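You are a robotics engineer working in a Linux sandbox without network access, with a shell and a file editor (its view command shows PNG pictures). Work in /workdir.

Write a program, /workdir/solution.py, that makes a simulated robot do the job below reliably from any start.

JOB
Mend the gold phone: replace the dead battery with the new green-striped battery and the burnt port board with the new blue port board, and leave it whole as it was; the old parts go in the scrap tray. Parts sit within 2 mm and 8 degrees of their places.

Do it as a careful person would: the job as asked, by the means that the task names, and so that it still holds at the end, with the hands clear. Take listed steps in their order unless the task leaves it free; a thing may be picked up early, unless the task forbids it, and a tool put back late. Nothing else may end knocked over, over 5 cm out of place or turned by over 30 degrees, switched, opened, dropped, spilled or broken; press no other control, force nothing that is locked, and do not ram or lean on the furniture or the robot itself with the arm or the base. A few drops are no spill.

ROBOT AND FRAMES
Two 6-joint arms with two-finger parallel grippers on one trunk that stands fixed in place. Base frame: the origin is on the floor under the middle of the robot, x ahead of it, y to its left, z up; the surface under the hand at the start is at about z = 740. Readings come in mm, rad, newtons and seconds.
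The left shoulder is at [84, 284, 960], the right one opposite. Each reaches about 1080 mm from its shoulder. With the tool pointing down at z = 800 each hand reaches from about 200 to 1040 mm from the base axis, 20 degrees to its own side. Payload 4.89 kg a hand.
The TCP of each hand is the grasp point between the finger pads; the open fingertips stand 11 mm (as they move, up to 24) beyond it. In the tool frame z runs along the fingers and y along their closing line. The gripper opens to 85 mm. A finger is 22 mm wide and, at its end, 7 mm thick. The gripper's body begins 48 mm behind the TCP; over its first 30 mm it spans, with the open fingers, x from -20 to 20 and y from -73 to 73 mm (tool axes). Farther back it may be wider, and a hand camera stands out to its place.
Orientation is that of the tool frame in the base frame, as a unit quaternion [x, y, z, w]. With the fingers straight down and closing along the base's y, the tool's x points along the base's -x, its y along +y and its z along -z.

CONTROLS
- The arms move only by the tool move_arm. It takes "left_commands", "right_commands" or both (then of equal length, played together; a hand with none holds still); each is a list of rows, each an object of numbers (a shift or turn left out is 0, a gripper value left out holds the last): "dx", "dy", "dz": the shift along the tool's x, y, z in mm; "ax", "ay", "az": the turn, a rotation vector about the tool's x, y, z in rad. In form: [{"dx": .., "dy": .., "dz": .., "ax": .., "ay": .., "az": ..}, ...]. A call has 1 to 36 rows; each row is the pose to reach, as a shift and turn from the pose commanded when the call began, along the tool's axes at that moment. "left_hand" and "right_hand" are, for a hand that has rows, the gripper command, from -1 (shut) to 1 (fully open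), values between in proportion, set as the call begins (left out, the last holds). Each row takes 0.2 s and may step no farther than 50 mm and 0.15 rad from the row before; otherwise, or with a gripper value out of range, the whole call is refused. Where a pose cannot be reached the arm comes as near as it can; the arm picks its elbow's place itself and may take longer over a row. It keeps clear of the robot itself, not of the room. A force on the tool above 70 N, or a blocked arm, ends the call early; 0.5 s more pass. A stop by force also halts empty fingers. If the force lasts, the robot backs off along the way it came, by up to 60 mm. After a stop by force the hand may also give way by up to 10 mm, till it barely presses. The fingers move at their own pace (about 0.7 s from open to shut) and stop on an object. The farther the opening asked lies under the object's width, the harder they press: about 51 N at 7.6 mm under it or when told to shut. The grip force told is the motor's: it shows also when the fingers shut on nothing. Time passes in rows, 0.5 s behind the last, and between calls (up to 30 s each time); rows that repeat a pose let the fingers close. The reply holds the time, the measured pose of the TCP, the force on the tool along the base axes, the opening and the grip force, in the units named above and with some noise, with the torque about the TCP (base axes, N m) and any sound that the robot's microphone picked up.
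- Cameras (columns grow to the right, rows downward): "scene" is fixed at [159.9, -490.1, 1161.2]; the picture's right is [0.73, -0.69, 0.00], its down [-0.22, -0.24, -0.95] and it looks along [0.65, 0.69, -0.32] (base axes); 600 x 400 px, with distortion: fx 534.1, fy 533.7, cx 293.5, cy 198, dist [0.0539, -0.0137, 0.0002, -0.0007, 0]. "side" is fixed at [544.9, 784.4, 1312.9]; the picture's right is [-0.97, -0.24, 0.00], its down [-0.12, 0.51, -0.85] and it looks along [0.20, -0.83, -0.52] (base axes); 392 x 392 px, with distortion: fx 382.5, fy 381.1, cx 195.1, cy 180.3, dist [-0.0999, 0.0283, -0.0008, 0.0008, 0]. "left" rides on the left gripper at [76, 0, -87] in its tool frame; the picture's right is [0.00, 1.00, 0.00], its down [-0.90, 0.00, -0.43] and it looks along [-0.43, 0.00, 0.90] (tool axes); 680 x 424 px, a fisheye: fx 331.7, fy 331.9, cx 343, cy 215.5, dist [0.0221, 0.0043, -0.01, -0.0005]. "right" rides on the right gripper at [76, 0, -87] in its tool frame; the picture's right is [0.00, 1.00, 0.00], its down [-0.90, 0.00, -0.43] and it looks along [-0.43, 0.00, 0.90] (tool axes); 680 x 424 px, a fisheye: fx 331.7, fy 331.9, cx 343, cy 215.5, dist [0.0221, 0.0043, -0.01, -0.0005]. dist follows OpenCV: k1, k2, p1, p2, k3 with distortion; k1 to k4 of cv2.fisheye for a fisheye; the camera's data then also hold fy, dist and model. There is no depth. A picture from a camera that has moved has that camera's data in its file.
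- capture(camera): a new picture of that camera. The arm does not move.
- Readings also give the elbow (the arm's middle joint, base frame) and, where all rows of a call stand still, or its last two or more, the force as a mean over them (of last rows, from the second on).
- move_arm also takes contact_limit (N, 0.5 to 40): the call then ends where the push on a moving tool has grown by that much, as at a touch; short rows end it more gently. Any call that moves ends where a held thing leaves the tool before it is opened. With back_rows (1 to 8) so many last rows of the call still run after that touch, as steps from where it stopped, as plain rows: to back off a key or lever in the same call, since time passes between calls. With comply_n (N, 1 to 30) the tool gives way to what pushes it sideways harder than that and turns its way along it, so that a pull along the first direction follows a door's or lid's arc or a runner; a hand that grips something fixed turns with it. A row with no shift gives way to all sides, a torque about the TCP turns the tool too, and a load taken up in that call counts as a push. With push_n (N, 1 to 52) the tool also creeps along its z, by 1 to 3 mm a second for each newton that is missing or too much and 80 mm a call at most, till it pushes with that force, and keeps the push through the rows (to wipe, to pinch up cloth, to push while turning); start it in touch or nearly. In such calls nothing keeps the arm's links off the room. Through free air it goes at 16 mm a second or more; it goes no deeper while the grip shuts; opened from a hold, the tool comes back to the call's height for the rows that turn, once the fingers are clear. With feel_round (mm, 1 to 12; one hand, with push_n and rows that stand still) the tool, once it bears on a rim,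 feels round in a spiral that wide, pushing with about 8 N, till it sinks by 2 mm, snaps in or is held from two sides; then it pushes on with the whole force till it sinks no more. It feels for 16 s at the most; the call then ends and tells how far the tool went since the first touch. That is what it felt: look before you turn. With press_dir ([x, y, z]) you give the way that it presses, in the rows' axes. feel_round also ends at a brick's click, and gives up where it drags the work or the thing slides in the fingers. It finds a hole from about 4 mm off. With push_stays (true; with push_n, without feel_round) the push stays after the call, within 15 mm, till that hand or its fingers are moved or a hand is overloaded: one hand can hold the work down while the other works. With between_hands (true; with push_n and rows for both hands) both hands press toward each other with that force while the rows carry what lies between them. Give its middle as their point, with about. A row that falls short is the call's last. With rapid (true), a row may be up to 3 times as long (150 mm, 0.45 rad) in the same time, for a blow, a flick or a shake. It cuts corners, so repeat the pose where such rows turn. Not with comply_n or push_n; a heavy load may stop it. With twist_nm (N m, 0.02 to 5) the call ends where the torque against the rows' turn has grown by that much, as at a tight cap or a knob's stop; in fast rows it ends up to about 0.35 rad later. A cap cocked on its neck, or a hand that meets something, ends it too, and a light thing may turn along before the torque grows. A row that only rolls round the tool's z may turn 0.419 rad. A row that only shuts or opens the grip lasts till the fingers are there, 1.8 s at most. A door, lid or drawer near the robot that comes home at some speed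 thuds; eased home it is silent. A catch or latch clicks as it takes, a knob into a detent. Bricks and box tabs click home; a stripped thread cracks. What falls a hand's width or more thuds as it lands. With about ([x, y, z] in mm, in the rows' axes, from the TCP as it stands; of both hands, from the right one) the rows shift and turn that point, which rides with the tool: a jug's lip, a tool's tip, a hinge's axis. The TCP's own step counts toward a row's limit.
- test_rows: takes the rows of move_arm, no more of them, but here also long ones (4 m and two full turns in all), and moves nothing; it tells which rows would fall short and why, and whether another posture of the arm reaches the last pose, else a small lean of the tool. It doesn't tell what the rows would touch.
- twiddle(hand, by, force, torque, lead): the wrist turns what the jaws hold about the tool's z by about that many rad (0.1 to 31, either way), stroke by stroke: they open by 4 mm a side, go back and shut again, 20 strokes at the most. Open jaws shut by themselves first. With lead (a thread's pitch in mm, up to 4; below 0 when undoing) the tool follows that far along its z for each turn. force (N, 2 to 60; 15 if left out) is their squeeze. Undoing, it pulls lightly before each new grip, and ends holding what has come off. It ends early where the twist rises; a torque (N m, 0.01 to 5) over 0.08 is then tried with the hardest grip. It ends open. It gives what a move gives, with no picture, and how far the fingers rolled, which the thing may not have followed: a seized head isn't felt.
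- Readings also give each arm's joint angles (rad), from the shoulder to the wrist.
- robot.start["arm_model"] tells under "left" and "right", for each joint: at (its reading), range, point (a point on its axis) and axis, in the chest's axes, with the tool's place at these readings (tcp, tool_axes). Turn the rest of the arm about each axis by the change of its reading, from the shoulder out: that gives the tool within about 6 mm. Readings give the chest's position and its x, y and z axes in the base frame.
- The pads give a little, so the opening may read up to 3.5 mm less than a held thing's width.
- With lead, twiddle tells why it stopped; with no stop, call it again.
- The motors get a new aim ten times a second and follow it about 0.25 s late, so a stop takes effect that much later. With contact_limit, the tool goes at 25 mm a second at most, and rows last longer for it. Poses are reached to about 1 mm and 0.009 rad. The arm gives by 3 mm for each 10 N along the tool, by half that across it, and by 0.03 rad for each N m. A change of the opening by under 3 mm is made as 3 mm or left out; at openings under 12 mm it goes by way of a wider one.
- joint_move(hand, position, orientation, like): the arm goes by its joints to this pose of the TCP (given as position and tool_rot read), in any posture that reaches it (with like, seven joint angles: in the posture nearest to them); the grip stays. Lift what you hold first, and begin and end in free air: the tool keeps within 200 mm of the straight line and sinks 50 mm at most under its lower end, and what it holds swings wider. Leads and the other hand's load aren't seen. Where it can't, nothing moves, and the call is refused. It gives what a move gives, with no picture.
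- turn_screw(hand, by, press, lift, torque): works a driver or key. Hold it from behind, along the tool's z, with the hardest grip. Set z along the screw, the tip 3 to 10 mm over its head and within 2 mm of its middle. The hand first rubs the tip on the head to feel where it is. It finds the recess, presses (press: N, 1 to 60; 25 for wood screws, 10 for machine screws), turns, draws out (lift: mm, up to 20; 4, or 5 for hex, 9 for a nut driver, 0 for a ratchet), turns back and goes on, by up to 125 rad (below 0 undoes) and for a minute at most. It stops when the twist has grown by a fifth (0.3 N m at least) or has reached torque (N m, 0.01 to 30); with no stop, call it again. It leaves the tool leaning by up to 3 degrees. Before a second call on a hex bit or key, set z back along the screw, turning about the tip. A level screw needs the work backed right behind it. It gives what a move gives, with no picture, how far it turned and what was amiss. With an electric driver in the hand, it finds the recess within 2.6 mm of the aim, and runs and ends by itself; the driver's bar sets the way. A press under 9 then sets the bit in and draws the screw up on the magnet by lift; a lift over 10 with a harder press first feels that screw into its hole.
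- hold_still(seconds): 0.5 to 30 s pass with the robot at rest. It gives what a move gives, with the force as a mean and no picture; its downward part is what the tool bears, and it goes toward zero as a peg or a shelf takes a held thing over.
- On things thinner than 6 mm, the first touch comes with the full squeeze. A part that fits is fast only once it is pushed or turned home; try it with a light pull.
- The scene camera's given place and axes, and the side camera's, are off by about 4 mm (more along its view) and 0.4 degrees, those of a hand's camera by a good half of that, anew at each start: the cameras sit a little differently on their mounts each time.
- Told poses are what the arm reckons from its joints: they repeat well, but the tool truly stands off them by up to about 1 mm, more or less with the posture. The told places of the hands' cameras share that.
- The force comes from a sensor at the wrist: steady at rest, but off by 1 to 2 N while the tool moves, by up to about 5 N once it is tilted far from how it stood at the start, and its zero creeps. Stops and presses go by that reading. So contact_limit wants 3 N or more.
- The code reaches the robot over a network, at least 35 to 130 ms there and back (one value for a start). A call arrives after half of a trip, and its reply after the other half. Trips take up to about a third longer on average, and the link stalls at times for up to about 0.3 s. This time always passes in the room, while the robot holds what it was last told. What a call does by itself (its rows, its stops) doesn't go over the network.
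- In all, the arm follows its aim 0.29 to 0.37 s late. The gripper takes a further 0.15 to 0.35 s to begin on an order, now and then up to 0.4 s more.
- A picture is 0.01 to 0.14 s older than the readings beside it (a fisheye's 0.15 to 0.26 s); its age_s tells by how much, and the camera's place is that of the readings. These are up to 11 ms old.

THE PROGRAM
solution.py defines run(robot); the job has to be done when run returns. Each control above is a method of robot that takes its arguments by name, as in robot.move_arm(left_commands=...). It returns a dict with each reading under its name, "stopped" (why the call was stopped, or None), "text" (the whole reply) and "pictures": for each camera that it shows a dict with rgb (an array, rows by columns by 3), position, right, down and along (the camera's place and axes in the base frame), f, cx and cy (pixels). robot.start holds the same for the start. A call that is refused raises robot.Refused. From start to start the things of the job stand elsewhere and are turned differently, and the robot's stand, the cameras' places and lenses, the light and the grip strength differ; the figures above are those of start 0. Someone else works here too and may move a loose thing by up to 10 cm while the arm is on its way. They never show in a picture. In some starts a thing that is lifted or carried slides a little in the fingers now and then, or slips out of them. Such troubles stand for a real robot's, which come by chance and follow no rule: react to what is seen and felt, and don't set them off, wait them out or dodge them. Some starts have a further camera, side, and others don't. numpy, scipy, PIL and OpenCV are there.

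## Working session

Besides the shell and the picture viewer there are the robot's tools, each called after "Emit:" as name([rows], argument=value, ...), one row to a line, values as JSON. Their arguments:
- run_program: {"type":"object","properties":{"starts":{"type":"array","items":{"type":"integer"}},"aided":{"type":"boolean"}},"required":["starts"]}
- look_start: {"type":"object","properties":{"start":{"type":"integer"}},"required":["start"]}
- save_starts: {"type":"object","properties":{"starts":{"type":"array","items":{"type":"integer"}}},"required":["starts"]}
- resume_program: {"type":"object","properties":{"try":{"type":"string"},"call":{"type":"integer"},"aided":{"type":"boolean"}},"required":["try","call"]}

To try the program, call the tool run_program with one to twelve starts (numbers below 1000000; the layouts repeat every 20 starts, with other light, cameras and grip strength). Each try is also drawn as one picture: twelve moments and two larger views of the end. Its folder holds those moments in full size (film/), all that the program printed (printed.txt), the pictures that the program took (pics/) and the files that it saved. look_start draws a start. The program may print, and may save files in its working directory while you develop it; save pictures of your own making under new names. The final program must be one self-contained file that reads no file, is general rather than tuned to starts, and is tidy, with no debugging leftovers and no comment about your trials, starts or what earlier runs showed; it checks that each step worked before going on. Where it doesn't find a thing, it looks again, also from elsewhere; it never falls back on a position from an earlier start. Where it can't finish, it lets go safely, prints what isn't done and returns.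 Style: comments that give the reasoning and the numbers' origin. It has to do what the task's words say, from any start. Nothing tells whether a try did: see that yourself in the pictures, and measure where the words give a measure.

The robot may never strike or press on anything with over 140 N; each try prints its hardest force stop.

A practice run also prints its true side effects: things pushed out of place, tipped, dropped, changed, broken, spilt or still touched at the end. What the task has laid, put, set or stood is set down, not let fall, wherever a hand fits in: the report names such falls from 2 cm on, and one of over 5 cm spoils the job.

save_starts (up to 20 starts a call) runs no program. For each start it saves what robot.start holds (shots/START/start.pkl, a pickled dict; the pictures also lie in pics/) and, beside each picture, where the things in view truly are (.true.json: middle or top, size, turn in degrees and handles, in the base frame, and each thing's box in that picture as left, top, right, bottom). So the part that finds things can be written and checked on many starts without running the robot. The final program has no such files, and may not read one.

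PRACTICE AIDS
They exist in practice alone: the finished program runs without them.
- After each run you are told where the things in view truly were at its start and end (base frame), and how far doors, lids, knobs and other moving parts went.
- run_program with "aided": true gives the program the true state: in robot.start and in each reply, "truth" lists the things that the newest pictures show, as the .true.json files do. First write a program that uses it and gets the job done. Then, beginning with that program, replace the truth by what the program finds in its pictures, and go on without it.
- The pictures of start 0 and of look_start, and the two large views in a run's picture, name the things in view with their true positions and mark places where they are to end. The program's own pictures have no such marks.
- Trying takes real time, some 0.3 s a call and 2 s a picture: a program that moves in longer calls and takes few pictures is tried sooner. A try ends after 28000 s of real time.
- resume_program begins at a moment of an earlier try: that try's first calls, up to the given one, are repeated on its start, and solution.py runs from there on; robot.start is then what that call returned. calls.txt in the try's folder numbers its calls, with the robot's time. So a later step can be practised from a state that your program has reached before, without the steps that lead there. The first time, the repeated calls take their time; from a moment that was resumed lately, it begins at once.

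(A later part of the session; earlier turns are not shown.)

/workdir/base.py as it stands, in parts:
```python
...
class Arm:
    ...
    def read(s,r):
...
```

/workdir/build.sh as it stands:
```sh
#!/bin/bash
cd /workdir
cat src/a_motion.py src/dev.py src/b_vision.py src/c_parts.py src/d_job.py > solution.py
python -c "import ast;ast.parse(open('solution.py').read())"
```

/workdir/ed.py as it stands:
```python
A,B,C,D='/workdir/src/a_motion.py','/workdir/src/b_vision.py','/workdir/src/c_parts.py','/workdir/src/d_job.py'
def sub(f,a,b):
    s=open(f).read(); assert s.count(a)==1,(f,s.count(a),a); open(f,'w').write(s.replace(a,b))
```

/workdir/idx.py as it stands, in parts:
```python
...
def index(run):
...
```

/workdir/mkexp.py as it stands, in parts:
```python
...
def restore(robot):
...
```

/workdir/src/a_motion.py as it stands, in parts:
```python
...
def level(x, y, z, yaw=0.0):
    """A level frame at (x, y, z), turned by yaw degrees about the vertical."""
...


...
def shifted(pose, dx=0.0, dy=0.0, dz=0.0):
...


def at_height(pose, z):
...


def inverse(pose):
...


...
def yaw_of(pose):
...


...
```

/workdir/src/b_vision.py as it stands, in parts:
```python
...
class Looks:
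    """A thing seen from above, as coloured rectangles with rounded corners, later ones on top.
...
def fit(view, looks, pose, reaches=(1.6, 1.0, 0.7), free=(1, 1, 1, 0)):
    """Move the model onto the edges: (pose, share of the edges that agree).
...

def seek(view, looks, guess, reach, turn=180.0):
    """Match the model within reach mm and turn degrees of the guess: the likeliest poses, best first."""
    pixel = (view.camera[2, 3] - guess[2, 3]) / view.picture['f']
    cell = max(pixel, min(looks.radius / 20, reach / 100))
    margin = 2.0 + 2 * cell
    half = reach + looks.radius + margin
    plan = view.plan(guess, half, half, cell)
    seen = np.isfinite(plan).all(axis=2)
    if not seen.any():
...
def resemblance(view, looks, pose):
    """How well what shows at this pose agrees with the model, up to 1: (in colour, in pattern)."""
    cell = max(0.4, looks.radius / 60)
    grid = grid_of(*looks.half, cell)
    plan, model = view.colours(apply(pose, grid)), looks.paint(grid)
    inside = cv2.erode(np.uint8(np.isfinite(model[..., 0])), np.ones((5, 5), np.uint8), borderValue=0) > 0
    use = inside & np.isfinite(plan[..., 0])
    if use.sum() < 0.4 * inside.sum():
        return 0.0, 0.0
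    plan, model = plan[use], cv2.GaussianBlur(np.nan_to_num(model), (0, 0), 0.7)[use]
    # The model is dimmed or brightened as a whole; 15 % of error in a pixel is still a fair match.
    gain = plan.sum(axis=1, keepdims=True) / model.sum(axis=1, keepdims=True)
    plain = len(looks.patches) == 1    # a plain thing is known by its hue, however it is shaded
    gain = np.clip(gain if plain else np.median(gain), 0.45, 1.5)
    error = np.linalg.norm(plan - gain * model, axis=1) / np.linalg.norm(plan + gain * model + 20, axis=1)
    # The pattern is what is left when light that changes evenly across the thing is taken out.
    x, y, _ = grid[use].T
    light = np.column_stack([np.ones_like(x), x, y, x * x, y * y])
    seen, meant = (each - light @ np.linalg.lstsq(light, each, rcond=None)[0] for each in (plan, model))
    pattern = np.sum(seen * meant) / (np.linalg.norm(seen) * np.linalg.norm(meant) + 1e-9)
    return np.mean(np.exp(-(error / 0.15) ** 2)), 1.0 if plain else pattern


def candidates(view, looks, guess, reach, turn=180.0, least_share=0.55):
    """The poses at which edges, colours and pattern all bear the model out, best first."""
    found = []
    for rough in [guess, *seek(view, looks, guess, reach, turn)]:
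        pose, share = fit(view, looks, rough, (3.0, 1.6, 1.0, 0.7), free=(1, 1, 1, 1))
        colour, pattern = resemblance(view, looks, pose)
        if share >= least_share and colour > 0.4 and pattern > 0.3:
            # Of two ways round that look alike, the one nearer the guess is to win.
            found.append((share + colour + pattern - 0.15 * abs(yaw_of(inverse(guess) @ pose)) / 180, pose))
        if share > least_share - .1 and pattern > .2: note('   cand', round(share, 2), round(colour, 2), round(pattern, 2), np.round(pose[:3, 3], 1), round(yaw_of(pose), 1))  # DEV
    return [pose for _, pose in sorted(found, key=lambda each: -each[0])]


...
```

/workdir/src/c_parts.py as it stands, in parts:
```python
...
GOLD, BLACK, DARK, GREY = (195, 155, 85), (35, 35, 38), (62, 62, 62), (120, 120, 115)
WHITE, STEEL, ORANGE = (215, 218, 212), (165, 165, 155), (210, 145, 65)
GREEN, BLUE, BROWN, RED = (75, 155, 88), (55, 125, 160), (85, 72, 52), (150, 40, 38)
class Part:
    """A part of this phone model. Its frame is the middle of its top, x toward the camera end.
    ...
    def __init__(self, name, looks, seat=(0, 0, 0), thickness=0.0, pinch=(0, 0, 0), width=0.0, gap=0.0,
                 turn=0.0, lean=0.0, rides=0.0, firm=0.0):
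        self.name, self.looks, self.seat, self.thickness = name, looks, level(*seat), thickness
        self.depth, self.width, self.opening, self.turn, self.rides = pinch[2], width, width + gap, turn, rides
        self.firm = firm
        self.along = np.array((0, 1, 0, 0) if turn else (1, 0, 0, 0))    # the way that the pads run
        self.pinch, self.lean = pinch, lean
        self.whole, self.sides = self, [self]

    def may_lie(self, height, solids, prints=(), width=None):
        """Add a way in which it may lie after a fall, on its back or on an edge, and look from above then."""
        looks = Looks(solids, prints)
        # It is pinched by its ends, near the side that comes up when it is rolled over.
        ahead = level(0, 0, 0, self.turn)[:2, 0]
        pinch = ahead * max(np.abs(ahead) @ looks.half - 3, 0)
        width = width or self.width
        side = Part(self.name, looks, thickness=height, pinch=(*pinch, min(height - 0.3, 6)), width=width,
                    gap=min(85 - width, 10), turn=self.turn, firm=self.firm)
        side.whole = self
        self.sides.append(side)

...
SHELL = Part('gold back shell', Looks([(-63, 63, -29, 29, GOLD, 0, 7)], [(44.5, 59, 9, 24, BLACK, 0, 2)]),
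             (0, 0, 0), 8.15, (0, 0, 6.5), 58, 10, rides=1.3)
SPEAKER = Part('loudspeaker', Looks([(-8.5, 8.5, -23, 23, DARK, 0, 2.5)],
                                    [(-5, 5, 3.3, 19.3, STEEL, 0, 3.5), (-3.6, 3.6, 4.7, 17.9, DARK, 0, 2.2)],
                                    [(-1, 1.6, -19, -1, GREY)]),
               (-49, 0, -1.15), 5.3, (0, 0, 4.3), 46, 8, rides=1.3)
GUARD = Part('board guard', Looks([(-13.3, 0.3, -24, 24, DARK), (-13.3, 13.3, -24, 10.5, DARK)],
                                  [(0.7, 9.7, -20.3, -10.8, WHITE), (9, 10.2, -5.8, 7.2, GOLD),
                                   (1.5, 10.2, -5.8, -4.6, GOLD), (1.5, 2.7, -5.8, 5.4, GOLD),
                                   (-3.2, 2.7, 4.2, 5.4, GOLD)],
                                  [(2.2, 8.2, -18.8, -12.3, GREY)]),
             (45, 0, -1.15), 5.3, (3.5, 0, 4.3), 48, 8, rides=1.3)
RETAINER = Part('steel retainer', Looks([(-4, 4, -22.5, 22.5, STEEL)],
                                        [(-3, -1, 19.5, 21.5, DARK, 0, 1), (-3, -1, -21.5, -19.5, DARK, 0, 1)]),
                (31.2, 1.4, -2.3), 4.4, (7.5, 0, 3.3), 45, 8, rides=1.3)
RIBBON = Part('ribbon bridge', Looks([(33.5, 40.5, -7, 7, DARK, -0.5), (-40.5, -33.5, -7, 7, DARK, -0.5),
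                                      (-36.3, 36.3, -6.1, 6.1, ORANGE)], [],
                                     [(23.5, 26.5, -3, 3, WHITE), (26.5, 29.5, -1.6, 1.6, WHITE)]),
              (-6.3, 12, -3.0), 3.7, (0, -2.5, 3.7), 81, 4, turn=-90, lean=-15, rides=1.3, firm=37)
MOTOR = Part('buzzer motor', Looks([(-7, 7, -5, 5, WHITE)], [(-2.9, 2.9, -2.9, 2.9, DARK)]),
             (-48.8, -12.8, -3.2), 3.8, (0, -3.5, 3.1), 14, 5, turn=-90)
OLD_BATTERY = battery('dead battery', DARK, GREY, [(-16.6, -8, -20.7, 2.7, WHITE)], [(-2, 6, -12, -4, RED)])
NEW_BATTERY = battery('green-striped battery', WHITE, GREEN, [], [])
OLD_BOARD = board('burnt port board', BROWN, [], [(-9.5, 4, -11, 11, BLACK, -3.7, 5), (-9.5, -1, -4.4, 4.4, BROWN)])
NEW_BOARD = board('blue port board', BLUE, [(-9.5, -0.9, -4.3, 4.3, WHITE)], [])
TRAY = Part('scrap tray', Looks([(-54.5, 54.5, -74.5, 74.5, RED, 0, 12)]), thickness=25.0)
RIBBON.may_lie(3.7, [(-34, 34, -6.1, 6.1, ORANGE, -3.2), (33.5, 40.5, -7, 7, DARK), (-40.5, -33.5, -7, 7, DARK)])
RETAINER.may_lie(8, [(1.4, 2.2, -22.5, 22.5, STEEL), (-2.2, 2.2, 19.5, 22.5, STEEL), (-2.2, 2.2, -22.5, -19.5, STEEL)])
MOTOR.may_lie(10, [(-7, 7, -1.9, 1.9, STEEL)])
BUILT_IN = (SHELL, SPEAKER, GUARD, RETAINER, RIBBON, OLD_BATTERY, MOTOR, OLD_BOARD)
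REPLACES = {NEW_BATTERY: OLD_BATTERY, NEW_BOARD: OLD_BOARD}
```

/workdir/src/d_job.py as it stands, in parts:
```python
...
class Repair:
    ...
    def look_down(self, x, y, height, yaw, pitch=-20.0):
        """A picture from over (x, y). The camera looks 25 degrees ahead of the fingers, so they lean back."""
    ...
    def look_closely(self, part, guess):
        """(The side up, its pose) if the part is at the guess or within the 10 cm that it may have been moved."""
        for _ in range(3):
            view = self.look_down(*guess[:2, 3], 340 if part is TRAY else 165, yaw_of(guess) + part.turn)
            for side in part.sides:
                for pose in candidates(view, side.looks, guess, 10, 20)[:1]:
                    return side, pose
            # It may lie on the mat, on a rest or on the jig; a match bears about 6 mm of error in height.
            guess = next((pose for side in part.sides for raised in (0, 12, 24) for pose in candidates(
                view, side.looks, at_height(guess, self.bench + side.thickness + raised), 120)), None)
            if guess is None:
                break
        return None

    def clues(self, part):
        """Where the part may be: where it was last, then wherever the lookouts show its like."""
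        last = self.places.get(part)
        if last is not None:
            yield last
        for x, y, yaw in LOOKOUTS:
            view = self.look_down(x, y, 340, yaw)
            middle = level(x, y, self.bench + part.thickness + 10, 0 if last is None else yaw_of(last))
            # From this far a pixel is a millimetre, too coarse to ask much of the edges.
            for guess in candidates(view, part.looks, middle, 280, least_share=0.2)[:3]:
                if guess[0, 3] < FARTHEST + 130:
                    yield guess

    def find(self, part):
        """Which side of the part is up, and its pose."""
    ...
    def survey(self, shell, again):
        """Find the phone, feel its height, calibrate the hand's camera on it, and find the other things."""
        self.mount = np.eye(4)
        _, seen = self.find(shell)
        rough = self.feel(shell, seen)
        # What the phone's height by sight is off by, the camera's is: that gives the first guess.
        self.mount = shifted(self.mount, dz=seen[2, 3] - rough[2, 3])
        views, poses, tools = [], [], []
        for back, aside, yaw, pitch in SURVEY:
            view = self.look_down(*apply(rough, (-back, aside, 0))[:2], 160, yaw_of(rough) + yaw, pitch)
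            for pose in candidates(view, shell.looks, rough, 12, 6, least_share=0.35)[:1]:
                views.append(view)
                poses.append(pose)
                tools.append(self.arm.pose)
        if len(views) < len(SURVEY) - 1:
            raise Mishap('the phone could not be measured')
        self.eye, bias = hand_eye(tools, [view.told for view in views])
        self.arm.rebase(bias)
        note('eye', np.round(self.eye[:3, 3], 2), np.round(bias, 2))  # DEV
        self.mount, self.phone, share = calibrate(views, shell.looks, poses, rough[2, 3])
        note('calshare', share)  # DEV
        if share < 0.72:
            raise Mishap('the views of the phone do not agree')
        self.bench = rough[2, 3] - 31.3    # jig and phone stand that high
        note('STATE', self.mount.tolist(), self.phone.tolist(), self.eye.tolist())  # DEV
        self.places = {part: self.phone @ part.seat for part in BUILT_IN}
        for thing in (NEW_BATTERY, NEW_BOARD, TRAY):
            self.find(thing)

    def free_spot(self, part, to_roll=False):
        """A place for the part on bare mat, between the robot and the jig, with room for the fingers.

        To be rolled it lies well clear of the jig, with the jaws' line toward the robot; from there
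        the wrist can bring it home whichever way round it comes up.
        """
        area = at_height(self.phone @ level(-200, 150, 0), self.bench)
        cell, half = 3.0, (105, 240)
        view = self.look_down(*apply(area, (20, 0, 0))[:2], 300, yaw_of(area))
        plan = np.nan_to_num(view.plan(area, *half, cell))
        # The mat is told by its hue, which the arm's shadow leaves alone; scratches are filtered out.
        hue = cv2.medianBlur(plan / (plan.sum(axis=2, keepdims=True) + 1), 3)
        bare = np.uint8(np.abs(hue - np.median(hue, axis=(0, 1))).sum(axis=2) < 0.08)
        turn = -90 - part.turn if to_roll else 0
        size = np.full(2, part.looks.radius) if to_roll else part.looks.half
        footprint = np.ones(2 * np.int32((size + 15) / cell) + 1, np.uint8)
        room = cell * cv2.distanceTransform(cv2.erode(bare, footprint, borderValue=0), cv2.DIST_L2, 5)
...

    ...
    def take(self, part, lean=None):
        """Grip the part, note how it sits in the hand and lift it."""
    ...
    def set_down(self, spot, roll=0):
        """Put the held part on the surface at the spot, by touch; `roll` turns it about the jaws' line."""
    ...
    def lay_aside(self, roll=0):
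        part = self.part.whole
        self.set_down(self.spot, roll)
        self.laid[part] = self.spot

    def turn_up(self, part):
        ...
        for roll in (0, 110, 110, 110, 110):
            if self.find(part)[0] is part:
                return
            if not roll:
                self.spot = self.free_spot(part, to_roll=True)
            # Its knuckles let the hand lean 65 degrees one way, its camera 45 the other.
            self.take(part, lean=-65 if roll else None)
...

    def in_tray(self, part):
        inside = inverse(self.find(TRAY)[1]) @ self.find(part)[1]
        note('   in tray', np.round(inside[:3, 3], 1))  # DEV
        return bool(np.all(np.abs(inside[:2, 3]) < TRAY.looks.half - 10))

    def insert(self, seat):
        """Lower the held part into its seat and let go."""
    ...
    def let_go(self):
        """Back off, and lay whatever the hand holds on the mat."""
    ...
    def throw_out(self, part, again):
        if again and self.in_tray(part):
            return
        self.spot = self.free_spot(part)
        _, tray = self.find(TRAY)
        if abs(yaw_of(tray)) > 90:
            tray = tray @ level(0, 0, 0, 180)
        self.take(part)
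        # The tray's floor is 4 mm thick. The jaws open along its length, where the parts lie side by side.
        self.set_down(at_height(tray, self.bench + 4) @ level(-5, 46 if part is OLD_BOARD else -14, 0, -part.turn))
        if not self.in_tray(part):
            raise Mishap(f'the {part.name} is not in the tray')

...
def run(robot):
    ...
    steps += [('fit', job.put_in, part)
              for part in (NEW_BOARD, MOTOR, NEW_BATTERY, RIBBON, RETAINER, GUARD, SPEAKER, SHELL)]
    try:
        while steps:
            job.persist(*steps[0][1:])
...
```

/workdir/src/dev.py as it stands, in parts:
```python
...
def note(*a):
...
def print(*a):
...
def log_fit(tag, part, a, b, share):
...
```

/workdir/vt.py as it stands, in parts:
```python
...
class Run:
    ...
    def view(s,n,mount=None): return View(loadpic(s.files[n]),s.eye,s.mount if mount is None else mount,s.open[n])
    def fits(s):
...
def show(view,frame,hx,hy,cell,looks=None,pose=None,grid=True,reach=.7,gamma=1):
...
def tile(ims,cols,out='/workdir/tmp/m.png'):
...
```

```bash
cd /workdir && cat > tmp/e.py <<'E'
import sys;sys.path.insert(0,'/workdir')
from ed import *
sub(B,"""    plain = len(looks.patches) == 1    # a plain thing is known by its hue, however it is shaded
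""","""    plain = len({patch.colour for patch in looks.patches}) == 1    # known by its hue, however it is shaded
""")
sub(B,"1.0 if plain else pattern","0.5 if plain else pattern")
sub(B,'''    """The poses at which edges, colours and pattern all bear the model out, best first."""''','''    """Where edges, colours and pattern all bear the model out: (score, pose), best first."""''')
sub(B,"    return [pose for _, pose in sorted(found, key=lambda each: -each[0])]","    return sorted(found, key=lambda each: -each[0])")
sub(D,"""            for side in part.sides:
                for pose in candidates(view, side.looks, guess, 10, 20)[:1]:
                    return side, pose
""","""            matches = [(score, side, pose) for side in part.sides
                       for score, pose in candidates(view, side.looks, guess, 10, 20)]
            if matches:
                return max(matches, key=lambda match: match[0])[1:]
""")
sub(D,"for raised in (0, 12, 24) for pose in candidates(","for raised in (0, 12, 24) for _, pose in candidates(")
sub(D,"for guess in candidates(view, part.looks, middle, 280","for _, guess in candidates(view, part.looks, middle, 280")
sub(D,"for pose in candidates(view, shell.looks, rough","for _, pose in candidates(view, shell.looks, rough")
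sub(D,"""        turn = -90 - part.turn if to_roll else 0
        size = np.full(2, part.looks.radius) if to_roll else part.looks.half
""","""        turn = 90 - part.turn if to_roll else 0
        size = part.looks.half[::-1] if turn == 90 else part.looks.half
        size = size * (1, 1 + to_roll)
""")
sub(C,"""    def may_lie(self, height, solids, prints=(), width=None):""","""    def may_lie(self, height, solids, prints=(), stains=()):""")
sub(C,"""        looks = Looks(solids, prints)
        # It is pinched by its ends, near the side that comes up when it is rolled over.
        ahead = level(0, 0, 0, self.turn)[:2, 0]
        pinch = ahead * max(np.abs(ahead) @ looks.half - 3, 0)
        width = width or self.width
        side = Part(self.name, looks, thickness=height, pinch=(*pinch, min(height - 0.3, 6)), width=width,
                    gap=min(85 - width, 10), turn=self.turn, firm=self.firm)
""","""        looks = Looks(solids, prints, stains)
        # It is pinched by its ends, near the long side that comes up when it is rolled over.
        turn, width = -90 * (looks.half[0] > looks.half[1]), 2 * looks.half.max()
        pinch = level(0, 0, 0, turn)[:2, 0] * max(looks.half.min() - 3, 0)
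        side = Part(self.name, looks, thickness=height, pinch=(*pinch, min(height - 0.3, 6)), width=width,
                    gap=min(85 - width, 10), turn=turn, firm=self.firm)
""")
sub(C,"RETAINER.may_lie(","""SPEAKER.may_lie(5.3, [(-8.5, 8.5, -23, 23, DARK, 0, 2.5)])
GUARD.may_lie(5.3, [(-0.3, 13.3, -24, 24, DARK), (-13.3, 13.3, -24, 10.5, DARK)])
RETAINER.may_lie(""")
E
python tmp/e.py
cat > src/exp.py <<'E'
def run(robot):
    job = restore(robot)
    at = {RIBBON: (518.4, 324.4), RETAINER: (601.7, 341.6), GUARD: (524.5, 146.8), SPEAKER: (584.5, 126.1), MOTOR: (593.6, 180.7)}
    for p, (x, y) in at.items():
        job.places[p] = job.laid[p] = level(x, y, job.bench + p.thickness)
    job.places[NEW_BOARD] = level(651, -63, 757.7, -10)
    job.places[NEW_BATTERY] = level(666.7, 28, 757.5, -10)
    del job.seats[OLD_BOARD]
    for p in (MOTOR, RETAINER, NEW_BOARD, OLD_BOARD, RIBBON):
        try:
            note('=====', p.name)
            job.spot = job.free_spot(p, True)
            job.take(p)
            job.lay_aside()
            if p not in (NEW_BOARD, OLD_BOARD):
                half = p.looks.half[1 if p.turn else 0]
                u = half - 3
                p.pinch = (0, -u, p.depth) if p.turn else (u, 0, p.depth)
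            for k in range(2):
                job.take(p, -65)
                job.lay_aside(110 if p is not RIBBON else 88)
                v = job.look_down(*job.places[p][:2, 3], 165, 90)
                log_fit('rolled', p, job.places[p] @ level(0, 0, 0, p.turn), job.places[p], 1)
                if p not in (MOTOR, RETAINER) or not candidates(v, p.sides[1].looks, at_height(job.places[p], 749), 20, 30): break
        except (Mishap, Trouble) as e:
            print(e); job.let_go()
E
python mkexp.py 032_start0 src/exp.py
```

```text
(no output)
```

Emit:
resume_program(try="032_start0", call=220)

```text
start 0: the program ran to its end; ended at 864 s after 245 calls; force stops 0; side effects: none; picture: runs/035_start0/film.png
truly, at the start (base frame, mm): green-striped battery middle [670.0, 27.0, 755.0], turned -100.0 degrees; blue port board middle [650.0, -64.0, 755.0], turned -100.0 degrees; phone mid frame middle [739.0, 147.0, 765.0], turned -90.0 degrees; gold back shell middle [739.0, 147.0, 767.0], turned -90.0 degrees; scrap top [825.0, -62.0, 744.0], turned -112.0 degrees; rubber press pad middle [677.0, -382.0, 757.0], turned -90.0 degrees; ribbed rest middle [759.0, 347.0, 745.0], turned -90.0 degrees; new display middle [572.0, -382.0, 753.0], turned 180.0 degrees; display rest middle [622.0, -382.0, 746.0], turned -90.0 degrees; spares rest middle [658.0, -19.0, 746.0], turned -100.0 degrees; yellow sim card middle [681.0, 575.0, 753.0], turned -90.0 degrees; coin motor middle [754.0, 567.0, 755.0], turned -90.0 degrees; scrap tray middle [825.0, -62.0, 752.0], turned -112.0 degrees; white torch module middle [754.0, 619.0, 755.0], turned -90.0 degrees; steel board shield middle [831.0, 575.0, 755.0], turned -90.0 degrees; ringer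 speaker middle [681.0, 647.0, 755.0], turned -90.0 degrees
truly, at the end (base frame, mm): green-striped battery middle [670.0, 27.0, 755.0], turned -100.0 degrees; blue port board middle [571.0, 425.0, 742.0], turned 94.0 degrees; steel buzzer motor middle [518.0, 427.0, 742.0], turned -113.0 degrees; phone mid frame middle [739.0, 147.0, 765.0], turned -90.0 degrees; orange ribbon bridge middle [525.0, 367.0, 747.0], turned -90.0 degrees; steel retainer middle [518.0, 484.0, 744.0], turned 2.0 degrees; black board guard middle [524.0, 147.0, 743.0], turned -90.0 degrees; loudspeaker unit middle [548.0, 44.0, 743.0], turned -88.0 degrees; gold back shell middle [543.0, 249.0, 744.0], turned -90.0 degrees; dead battery middle [819.0, -77.0, 746.0], turned -113.0 degrees; burnt port board middle [455.0, 407.0, 742.0], turned -88.0 degrees; scrap top [825.0, -62.0, 744.0], turned -112.0 degrees; yellow sim card middle [681.0, 575.0, 753.0], turned -90.0 degrees; ribbed rest middle [759.0, 347.0, 745.0], turned -90.0 degrees; new display middle [572.0, -382.0, 753.0], turned 180.0 degrees; module rest middle [759.0, 647.0, 746.0], turned -90.0 degrees
the fingers missed the blue port board
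```

```bash
cd /workdir && grep -v cand runs/035_start0/log.txt | cut -c1-160 | grep -E "=====|lower|width|rolled|!!|SIDE|mv"; python - <<'E'
from vt import *
r=Run('035_start0')
ims=[]
for n,tag,p,pose,a in r.fits():
    if tag.strip()=='rolled':
        print(n,p.name,pose[:3,3])
        ims.append(show(r.view(n),at_height(pose,745),42,42,.22))
tile(ims,4)
E
```

```text
===== buzzer motor
   lower [-0.03 -0.25  0.14] [-0.08 -0.08  0.18] [-0.3  0.4  0.6]
   width 13.9
   lower [-0.71 -0.42  0.35] [-0.    0.   -0.03] [0.  0.5 0.6]
   lower [ 0.2  -0.15 -0.21] [ 0.32  0.   -0.03] [ 1.  -0.2  6.8]
   width 13.9
   lower [0.38 0.15 8.45] [ 0.15 -0.01 -0.21] [-1.5 -1.2 -1.2]
   FIT rolled | buzzer motor | [0. 0. 0.] 90.0 1 | at [519.05, 426.12, 752.32, -90.22]
   SIDE 1 [520.5 427.9 751.1] 1
   lower [-0.52 -0.26 -0.41] [-0.   -0.03 -0.03] [-2.7 -1.1 -2.2]
   width 13.9
   lower [-0.12 -0.27 14.12] [0.   0.07 0.  ] [-1.4 -0.7 -1.4]
   FIT rolled | buzzer motor | [0. 0. 0.] 90.0 1 | at [518.45, 425.66, 764.12, -89.76]
===== steel retainer
   lower [-0.41  0.04 -0.39] [ 0.11 -0.11 -0.16] [-0.2  0.5  0.1]
   width 44.9
   lower [ 0.12 -0.23  0.26] [-0.08 -0.08  0.13] [-0.2  0.1  0.3]
   lower [ 0.47 -0.4  -1.31] [-0.29 -0.19 -0.11] [ 0.7 -0.6  6.1]
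   width 44.9
   lower [ 0.71  0.11 11.05] [-0.1  -0.16  0.35] [-2.2 -0.4 -1.5]
   FIT rolled | steel retainer | [0. 0. 0.] -0.0 1 | at [519.18, 480.03, 755.34, 90.37]
   SIDE 1 [520.1 477.7 744.2] 90
   lower [ 0.1   0.07 -0.71] [ 0.   -0.01  0.11] [ 1.  -0.5  6.3]
   width 44.9
   lower [-0.19  0.18 13.1 ] [0.15 0.01 0.15] [-1.8 -0.4 -1.5]
   FIT rolled | steel retainer | [0. 0. 0.] -0.0 1 | at [518.33, 480.14, 761.16, 90.18]
===== blue port board
   lower [ 0.41 -0.55 -0.07] [-0.24  0.1  -0.31] [-0.4  0.2  0.7]
   lower [-0.04 -0.47  0.1 ] [ 0.01  0.04 -0.22] [-1.1  0.2  0. ]
   width 8.8
   lower [-0.01 -0.22  0.85] [ 0.26 -0.32  0.08] [0.  0.6 1.7]
   lower [0.31 0.4  1.09] [-0.11  0.12 -0.39] [ 0.1 -0.4  6.7]
    mv 707.7 [581.5 448.8 762.3] -> [580.9, 449.2, 762.8] F [0.4 0.2 8. ] w 0.0 {'left_hand': -1.0} stopped in row 2 (left hand): the held thing left the tool; 
   width 0.0
!! the fingers missed the blue port board
===== burnt port board
   lower [ 0.35 -0.12  0.1 ] [-0.32 -0.16  0.13] [-0.4  0.6  1.5]
   lower [ 0.16  0.87 -0.1 ] [-0.1   0.01 -0.11] [-1.1  0.   0. ]
   width 8.8
   lower [0.09 0.13 1.08] [ 0.02 -0.07  0.06] [-0.8  0.3  3.4]
   lower [0.41 0.29 0.59] [ 0.25  0.34 -0.04] [ 0.2 -0.6  7.2]
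   width 8.8
   lower [-0.12 -0.16 -0.5 ] [0.18 0.04 0.08] [-2.2 -0.3 -1.6]
   FIT rolled | burnt port board | [0. 0. 0.] 90.0 1 | at [473.43, 425.8, 744.51, -89.78]
===== ribbon bridge
   lower [ 0.29  0.78 -0.88] [-0.54  0.13  0.02] [-1.   0.1 -0.7]
   width 80.8
   lower [-0.24  0.23  0.74] [-0.19  0.1   0.12] [-0.2  0.3  2.3]
   lower [-0.37 -0.25  0.58] [ 0.7   0.24 -0.07] [-0.3 -1.1  8.7]
   width 80.8
   lower [ 0.96 -0.45 -0.99] [ 0.51 -0.06  0.29] [-2.  -0.1 -1.5]
   FIT rolled | ribbon bridge | [0. 0. 0.] 90.0 1 | at [525.53, 365.58, 742.8, 92.86]
8 buzzer motor [519.05 426.12 752.32]
12 buzzer motor [518.45 425.66 764.12]
20 steel retainer [519.18 480.03 755.34]
25 steel retainer [518.33 480.14 761.16]
39 burnt port board [473.43 425.8  744.51]
47 ribbon bridge [525.53 365.58 742.8 ]
```

View /workdir/tmp/m.png

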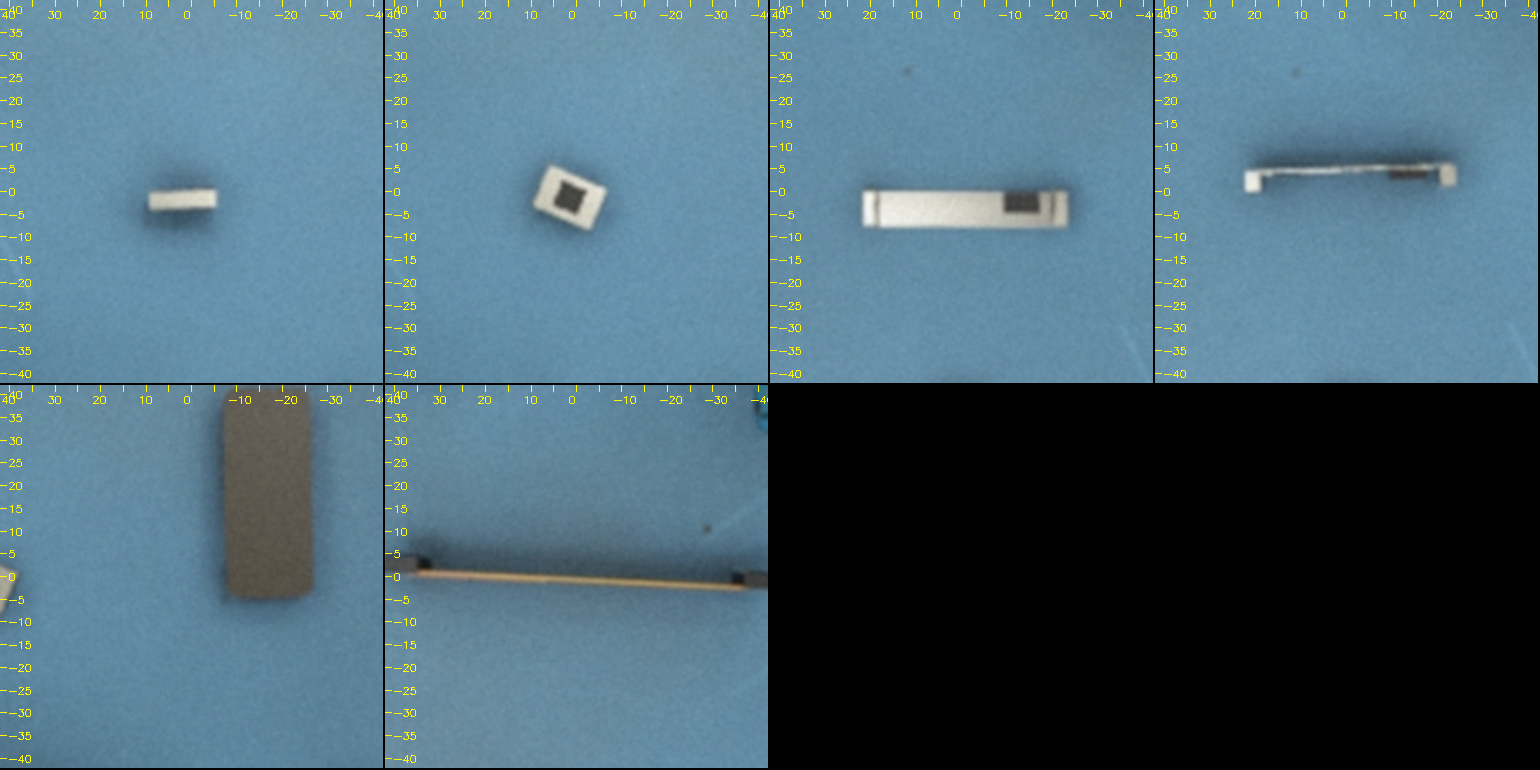

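```bash
cd /workdir && cat > tmp/e.py <<'E'
import sys;sys.path.insert(0,'/workdir')
from ed import *
s=open(C).read()
a=s.index('RIBBON.may_lie(');b=s.index('BUILT_IN =')
s=s[:a]+'''
# On their backs.
SPEAKER.may_lie(5.3, [(-8.5, 8.5, -23, 23, DARK, 0, 2.5)])
GUARD.may_lie(5.3, [(-0.3, 13.3, -24, 24, DARK), (-13.3, 13.3, -24, 10.5, DARK)])
RETAINER.may_lie(4.4, [(-4, 4, -22.5, 22.5, STEEL)], [(-0.8, 3.7, -16.5, -8.5, DARK, -1.5)])
RIBBON.may_lie(3.7, [(-34, 34, -6.1, 6.1, ORANGE, -3.2), (33.5, 40.5, -7, 7, DARK), (-40.5, -33.5, -7, 7, DARK)])
MOTOR.may_lie(3.8, [(-7, 7, -5, 5, WHITE)])
OLD_BOARD.may_lie(2.7, [(-9.5, 9.5, -23, 23, BROWN, 0, 2.5)])
NEW_BOARD.may_lie(4.0, [(-9.5, 9.5, -23, 23, BLUE, 0, 2.5)])
# On an edge, the face toward the side that rolling brings up.
RETAINER.may_lie(8, [(1.4, 2.2, -22.5, 22.5, STEEL), (-2.2, 2.2, 19.5, 22.5, STEEL), (-2.2, 2.2, -22.5, -19.5, STEEL)])
RIBBON.may_lie(14, [(-36, 36, -1.9, -1.1, ORANGE, -1), (33.5, 40.5, -1.4, 1.9, DARK), (-40.5, -33.5, -1.4, 1.9, DARK)])
MOTOR.may_lie(10, [(-7, 7, -1.9, 1.9, STEEL)])

'''+s[b:]
open(C,'w').write(s)
sub(C,"prints=(), stains=()):\n        \"\"\"Add","prints=()):\n        \"\"\"Add")
sub(C,"looks = Looks(solids, prints, stains)\n        # It is","looks = Looks(solids, prints)\n        # It is")
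sub(C,"        self.whole, self.sides = self, [self]\n","        self.whole, self.sides = self, [self]\n        self.least_share = 0.55    # of its edges that have to show for it to count as found\n")
sub(C,"        side.whole = self\n","        side.whole, side.least_share = self, 0.72    # plainer than a face, it is more easily mistaken\n")
sub(B,"def candidates(view, looks, guess, reach, turn=180.0, least_share=0.55):","def candidates(view, looks, guess, reach, turn, least_share):")
sub(B,"def seek(view, looks, guess, reach, turn=180.0):","def seek(view, looks, guess, reach, turn):")
sub(D,"candidates(view, side.looks, guess, 10, 20)]","candidates(view, side.looks, guess, 10, 20, side.least_share)]")
sub(D,"self.bench + side.thickness + raised), 120)), None)","self.bench + side.thickness + raised), 120, 180, side.least_share)), None)")
sub(D,"middle, 280, least_share=0.2)","middle, 280, 180, least_share=0.2)")
sub(D,"""        part = self.part.whole
        self.set_down(self.spot, roll)
        self.laid[part] = self.spot
""","""        side = self.part
        self.set_down(self.spot, roll)
        self.laid[side.whole] = self.places[side.whole] = shifted(self.spot, dz=side.thickness)
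""")
sub(D,"""            if self.find(part)[0] is part:
                return
            if not roll:
                self.spot = self.free_spot(part, to_roll=True)
""","""            side, _ = self.find(part)
            if side is part:
                return
            if not roll:
                self.spot = self.free_spot(side, to_roll=True)
""")
sub(D,"""        inside = inverse(self.find(TRAY)[1]) @ self.find(part)[1]
""","""        _, tray = self.find(TRAY)
        try:
            self.find(part)
        except Trouble as trouble:
            # Leaning on the tray's wall it is not recognised; then the place where it left the hand counts.
            print(trouble)
        inside = inverse(tray) @ self.places[part]
""")
sub(D,"        if again and self.in_tray(part):","        if part in self.seats and self.in_tray(part):")
sub(D,"""GUARD, SPEAKER, SHELL)]
    try:""","""GUARD, SPEAKER, SHELL)]
    steps += [('check on', job.throw_out, part) for part in (OLD_BATTERY, OLD_BOARD)]
    try:""")
E
python tmp/e.py; ./build.sh; cat > tmp/q.py <<'E'
from vt import *
for name in ('034_start0','035_start0'):
  r=Run(name)
  for n,tag,p,pose,a in r.fits():
    if tag.strip()=='rolled':
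        v=r.view(n);print('==',n,p.name)
        for i,side in enumerate(p.sides):
            c=candidates(v,side.looks,at_height(pose,740+side.thickness),40,180,side.least_share)
            print('  side',i,[(round(s,2),np.round(q[:3,3],1).tolist(),round(yaw_of(q))) for s,q in c[:2]])
E
PYTHONPATH=.:$PYTHONPATH python tmp/q.py | grep -v '^   cand'
```

```text
== 8 board guard
  side 0 []
  side 1 [(np.float64(2.37), [517.6, 431.9, 742.8], -87)]
== 18 loudspeaker
  side 0 []
  side 1 [(np.float64(2.42), [517.5, 155.3, 741.8], -93), (np.float64(2.28), [517.5, 155.3, 741.8], 87)]
== 8 buzzer motor
  side 0 []
  side 1 []
  side 2 [(np.float64(2.43), [521.0, 427.7, 752.0], -178), (np.float64(2.42), [521.0, 427.7, 752.0], 2)]
== 12 buzzer motor
  side 0 [(np.float64(2.77), [519.9, 427.1, 741.2], -23), (np.float64(2.73), [519.9, 427.1, 741.2], 157)]
  side 1 [(np.float64(2.32), [519.9, 427.1, 741.1], -23), (np.float64(2.28), [519.9, 427.1, 741.1], 157)]
  side 2 []
== 20 steel retainer
  side 0 []
  side 1 [(np.float64(2.68), [520.0, 476.0, 744.5], 90)]
  side 2 []
== 25 steel retainer
  side 0 []
  side 1 []
  side 2 [(np.float64(2.43), [519.2, 483.0, 750.1], 92)]
== 39 burnt port board
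  side 0 []
  side 1 [(np.float64(2.16), [456.9, 407.9, 747.5], -179), (np.float64(2.16), [456.9, 407.9, 747.5], 1)]
== 47 ribbon bridge
  side 0 []
  side 1 []
  side 2 []
```

```bash
cd /workdir && cat > tmp/q.py <<'E'
from vt import *
r=Run('035_start0');v=r.view(47);side=RIBBON.sides[2]
g=level(525,366,754,0)
ims=[]
for rough in seek(v,side.looks,g,30,180)[:3]:
    pose,share=fit(v,side.looks,rough,(3,1.6,1,.7),free=(1,1,1,1));print(pose[:3,3],yaw_of(pose),share,resemblance(v,side.looks,pose))
    ims.append(show(v,pose@level(0,0,0,90),8,46,.07,side.looks,pose))
tile(ims,1)
E
PYTHONPATH=.:$PYTHONPATH python tmp/q.py
```

```text
[526.00086344 366.41531378 754.12618528] 0.12122646540942689 0.7142857142857143 (np.float32(0.8812043), np.float64(-0.3913805368862016))
[525.92498923 363.61748312 737.47995111] -179.86773262451484 0.4523809523809524 (np.float32(0.7408352), np.float64(-0.7227892067973984))
[530.7521435  383.70691945 760.71962758] -156.34662015237336 0.17391304347826086 (np.float32(0.5139878), np.float64(-0.11013448247256036))
```

View /workdir/tmp/m.png

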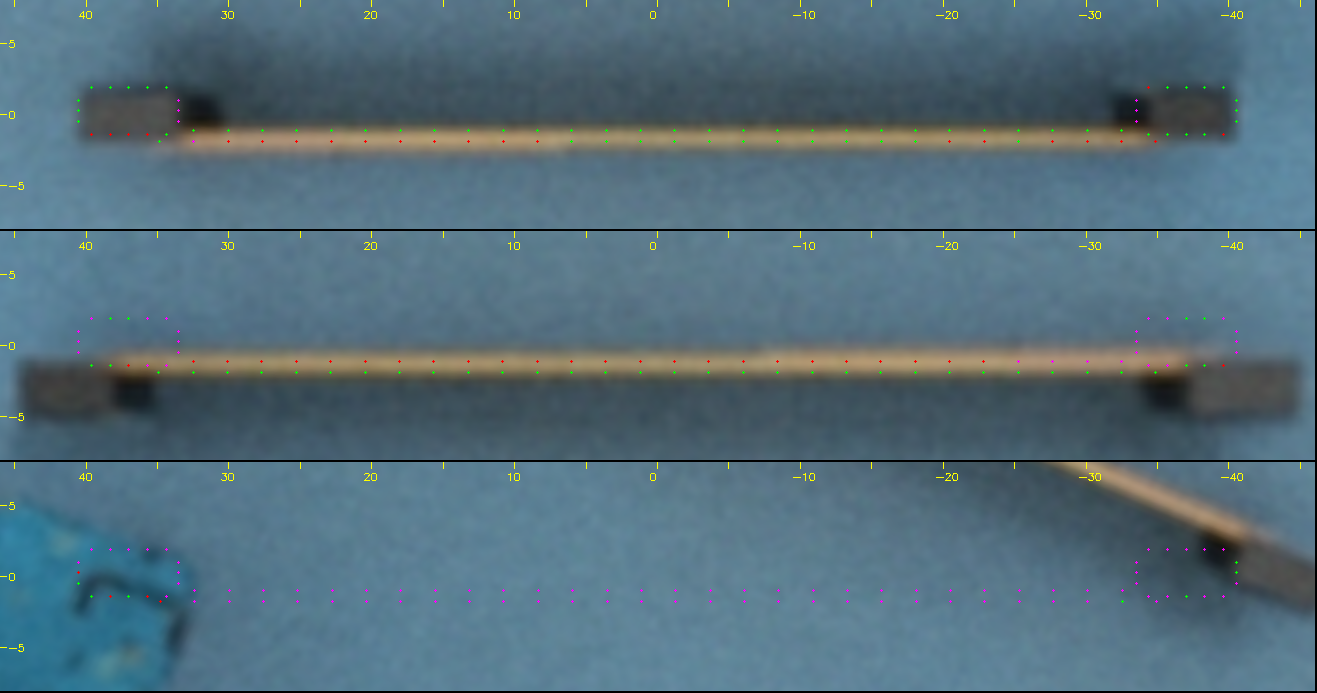

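```bash
cd /workdir && cat > tmp/e.py <<'E'
import sys;sys.path.insert(0,'/workdir')
from ed import *
sub(B,"""    plain = len({patch.colour for patch in looks.patches}) == 1    # known by its hue, however it is shaded
""","")
sub(B,"""    plan, model = plan[use], cv2.Gauss""","""    plain = not np.ptp(model[inside], axis=0).any()    # then it is known by its hue, however it is shaded
    plan, model = plan[use], cv2.Gauss""")
sub(B,"if use.sum() < 0.4 * inside.sum():","if use.sum() <= 0.4 * inside.sum():")
sub(C,"[(-36, 36, -1.9, -1.1, ORANGE, -1), (33.5, 40.5, -1.4, 1.9, DARK), (-40.5, -33.5, -1.4, 1.9, DARK)]","[(-35, 35, -2.4, -1, ORANGE, -1), (33.5, 40.5, -1.8, 1.9, DARK), (-40.5, -33.5, -1.8, 1.9, DARK)]")
E
python tmp/e.py; ./build.sh; cat > tmp/q.py <<'E'
from vt import *
for name in ('034_start0','035_start0'):
  r=Run(name)
  for n,tag,p,pose,a in r.fits():
    if tag.strip()=='rolled':
        v=r.view(n);print('==',n,p.name)
        for i,side in enumerate(p.sides):
            c=candidates(v,side.looks,at_height(pose,740+side.thickness),40,180,side.least_share)
            if c: print('  side',i,[(round(s,2),np.round(q[:3,3],1).tolist(),round(yaw_of(q))) for s,q in c[:2]])
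E
PYTHONPATH=.:$PYTHONPATH python tmp/q.py | grep -v '^   cand'
```

```text
== 8 board guard
  side 1 [(np.float64(2.37), [517.6, 431.9, 742.8], -87)]
== 18 loudspeaker
  side 1 [(np.float64(2.42), [517.5, 155.3, 741.8], -93), (np.float64(2.28), [517.5, 155.3, 741.8], 87)]
== 8 buzzer motor
  side 2 [(np.float64(2.43), [521.0, 427.7, 752.0], -178), (np.float64(2.42), [521.0, 427.7, 752.0], 2)]
== 12 buzzer motor
  side 0 [(np.float64(2.77), [519.9, 427.1, 741.2], -23), (np.float64(2.73), [519.9, 427.1, 741.2], 157)]
  side 1 [(np.float64(2.32), [519.9, 427.1, 741.1], -23), (np.float64(2.28), [519.9, 427.1, 741.1], 157)]
== 20 steel retainer
  side 1 [(np.float64(2.68), [520.0, 476.0, 744.5], 90)]
== 25 steel retainer
  side 2 [(np.float64(2.43), [519.2, 483.0, 750.1], 92)]
== 39 burnt port board
  side 1 [(np.float64(2.16), [456.9, 407.9, 747.5], -179), (np.float64(2.16), [456.9, 407.9, 747.5], 1)]
== 47 ribbon bridge
  side 2 [(np.float64(2.36), [526.0, 366.4, 754.2], 0), (np.float64(1.83), [528.7, 363.1, 739.0], -180)]
```

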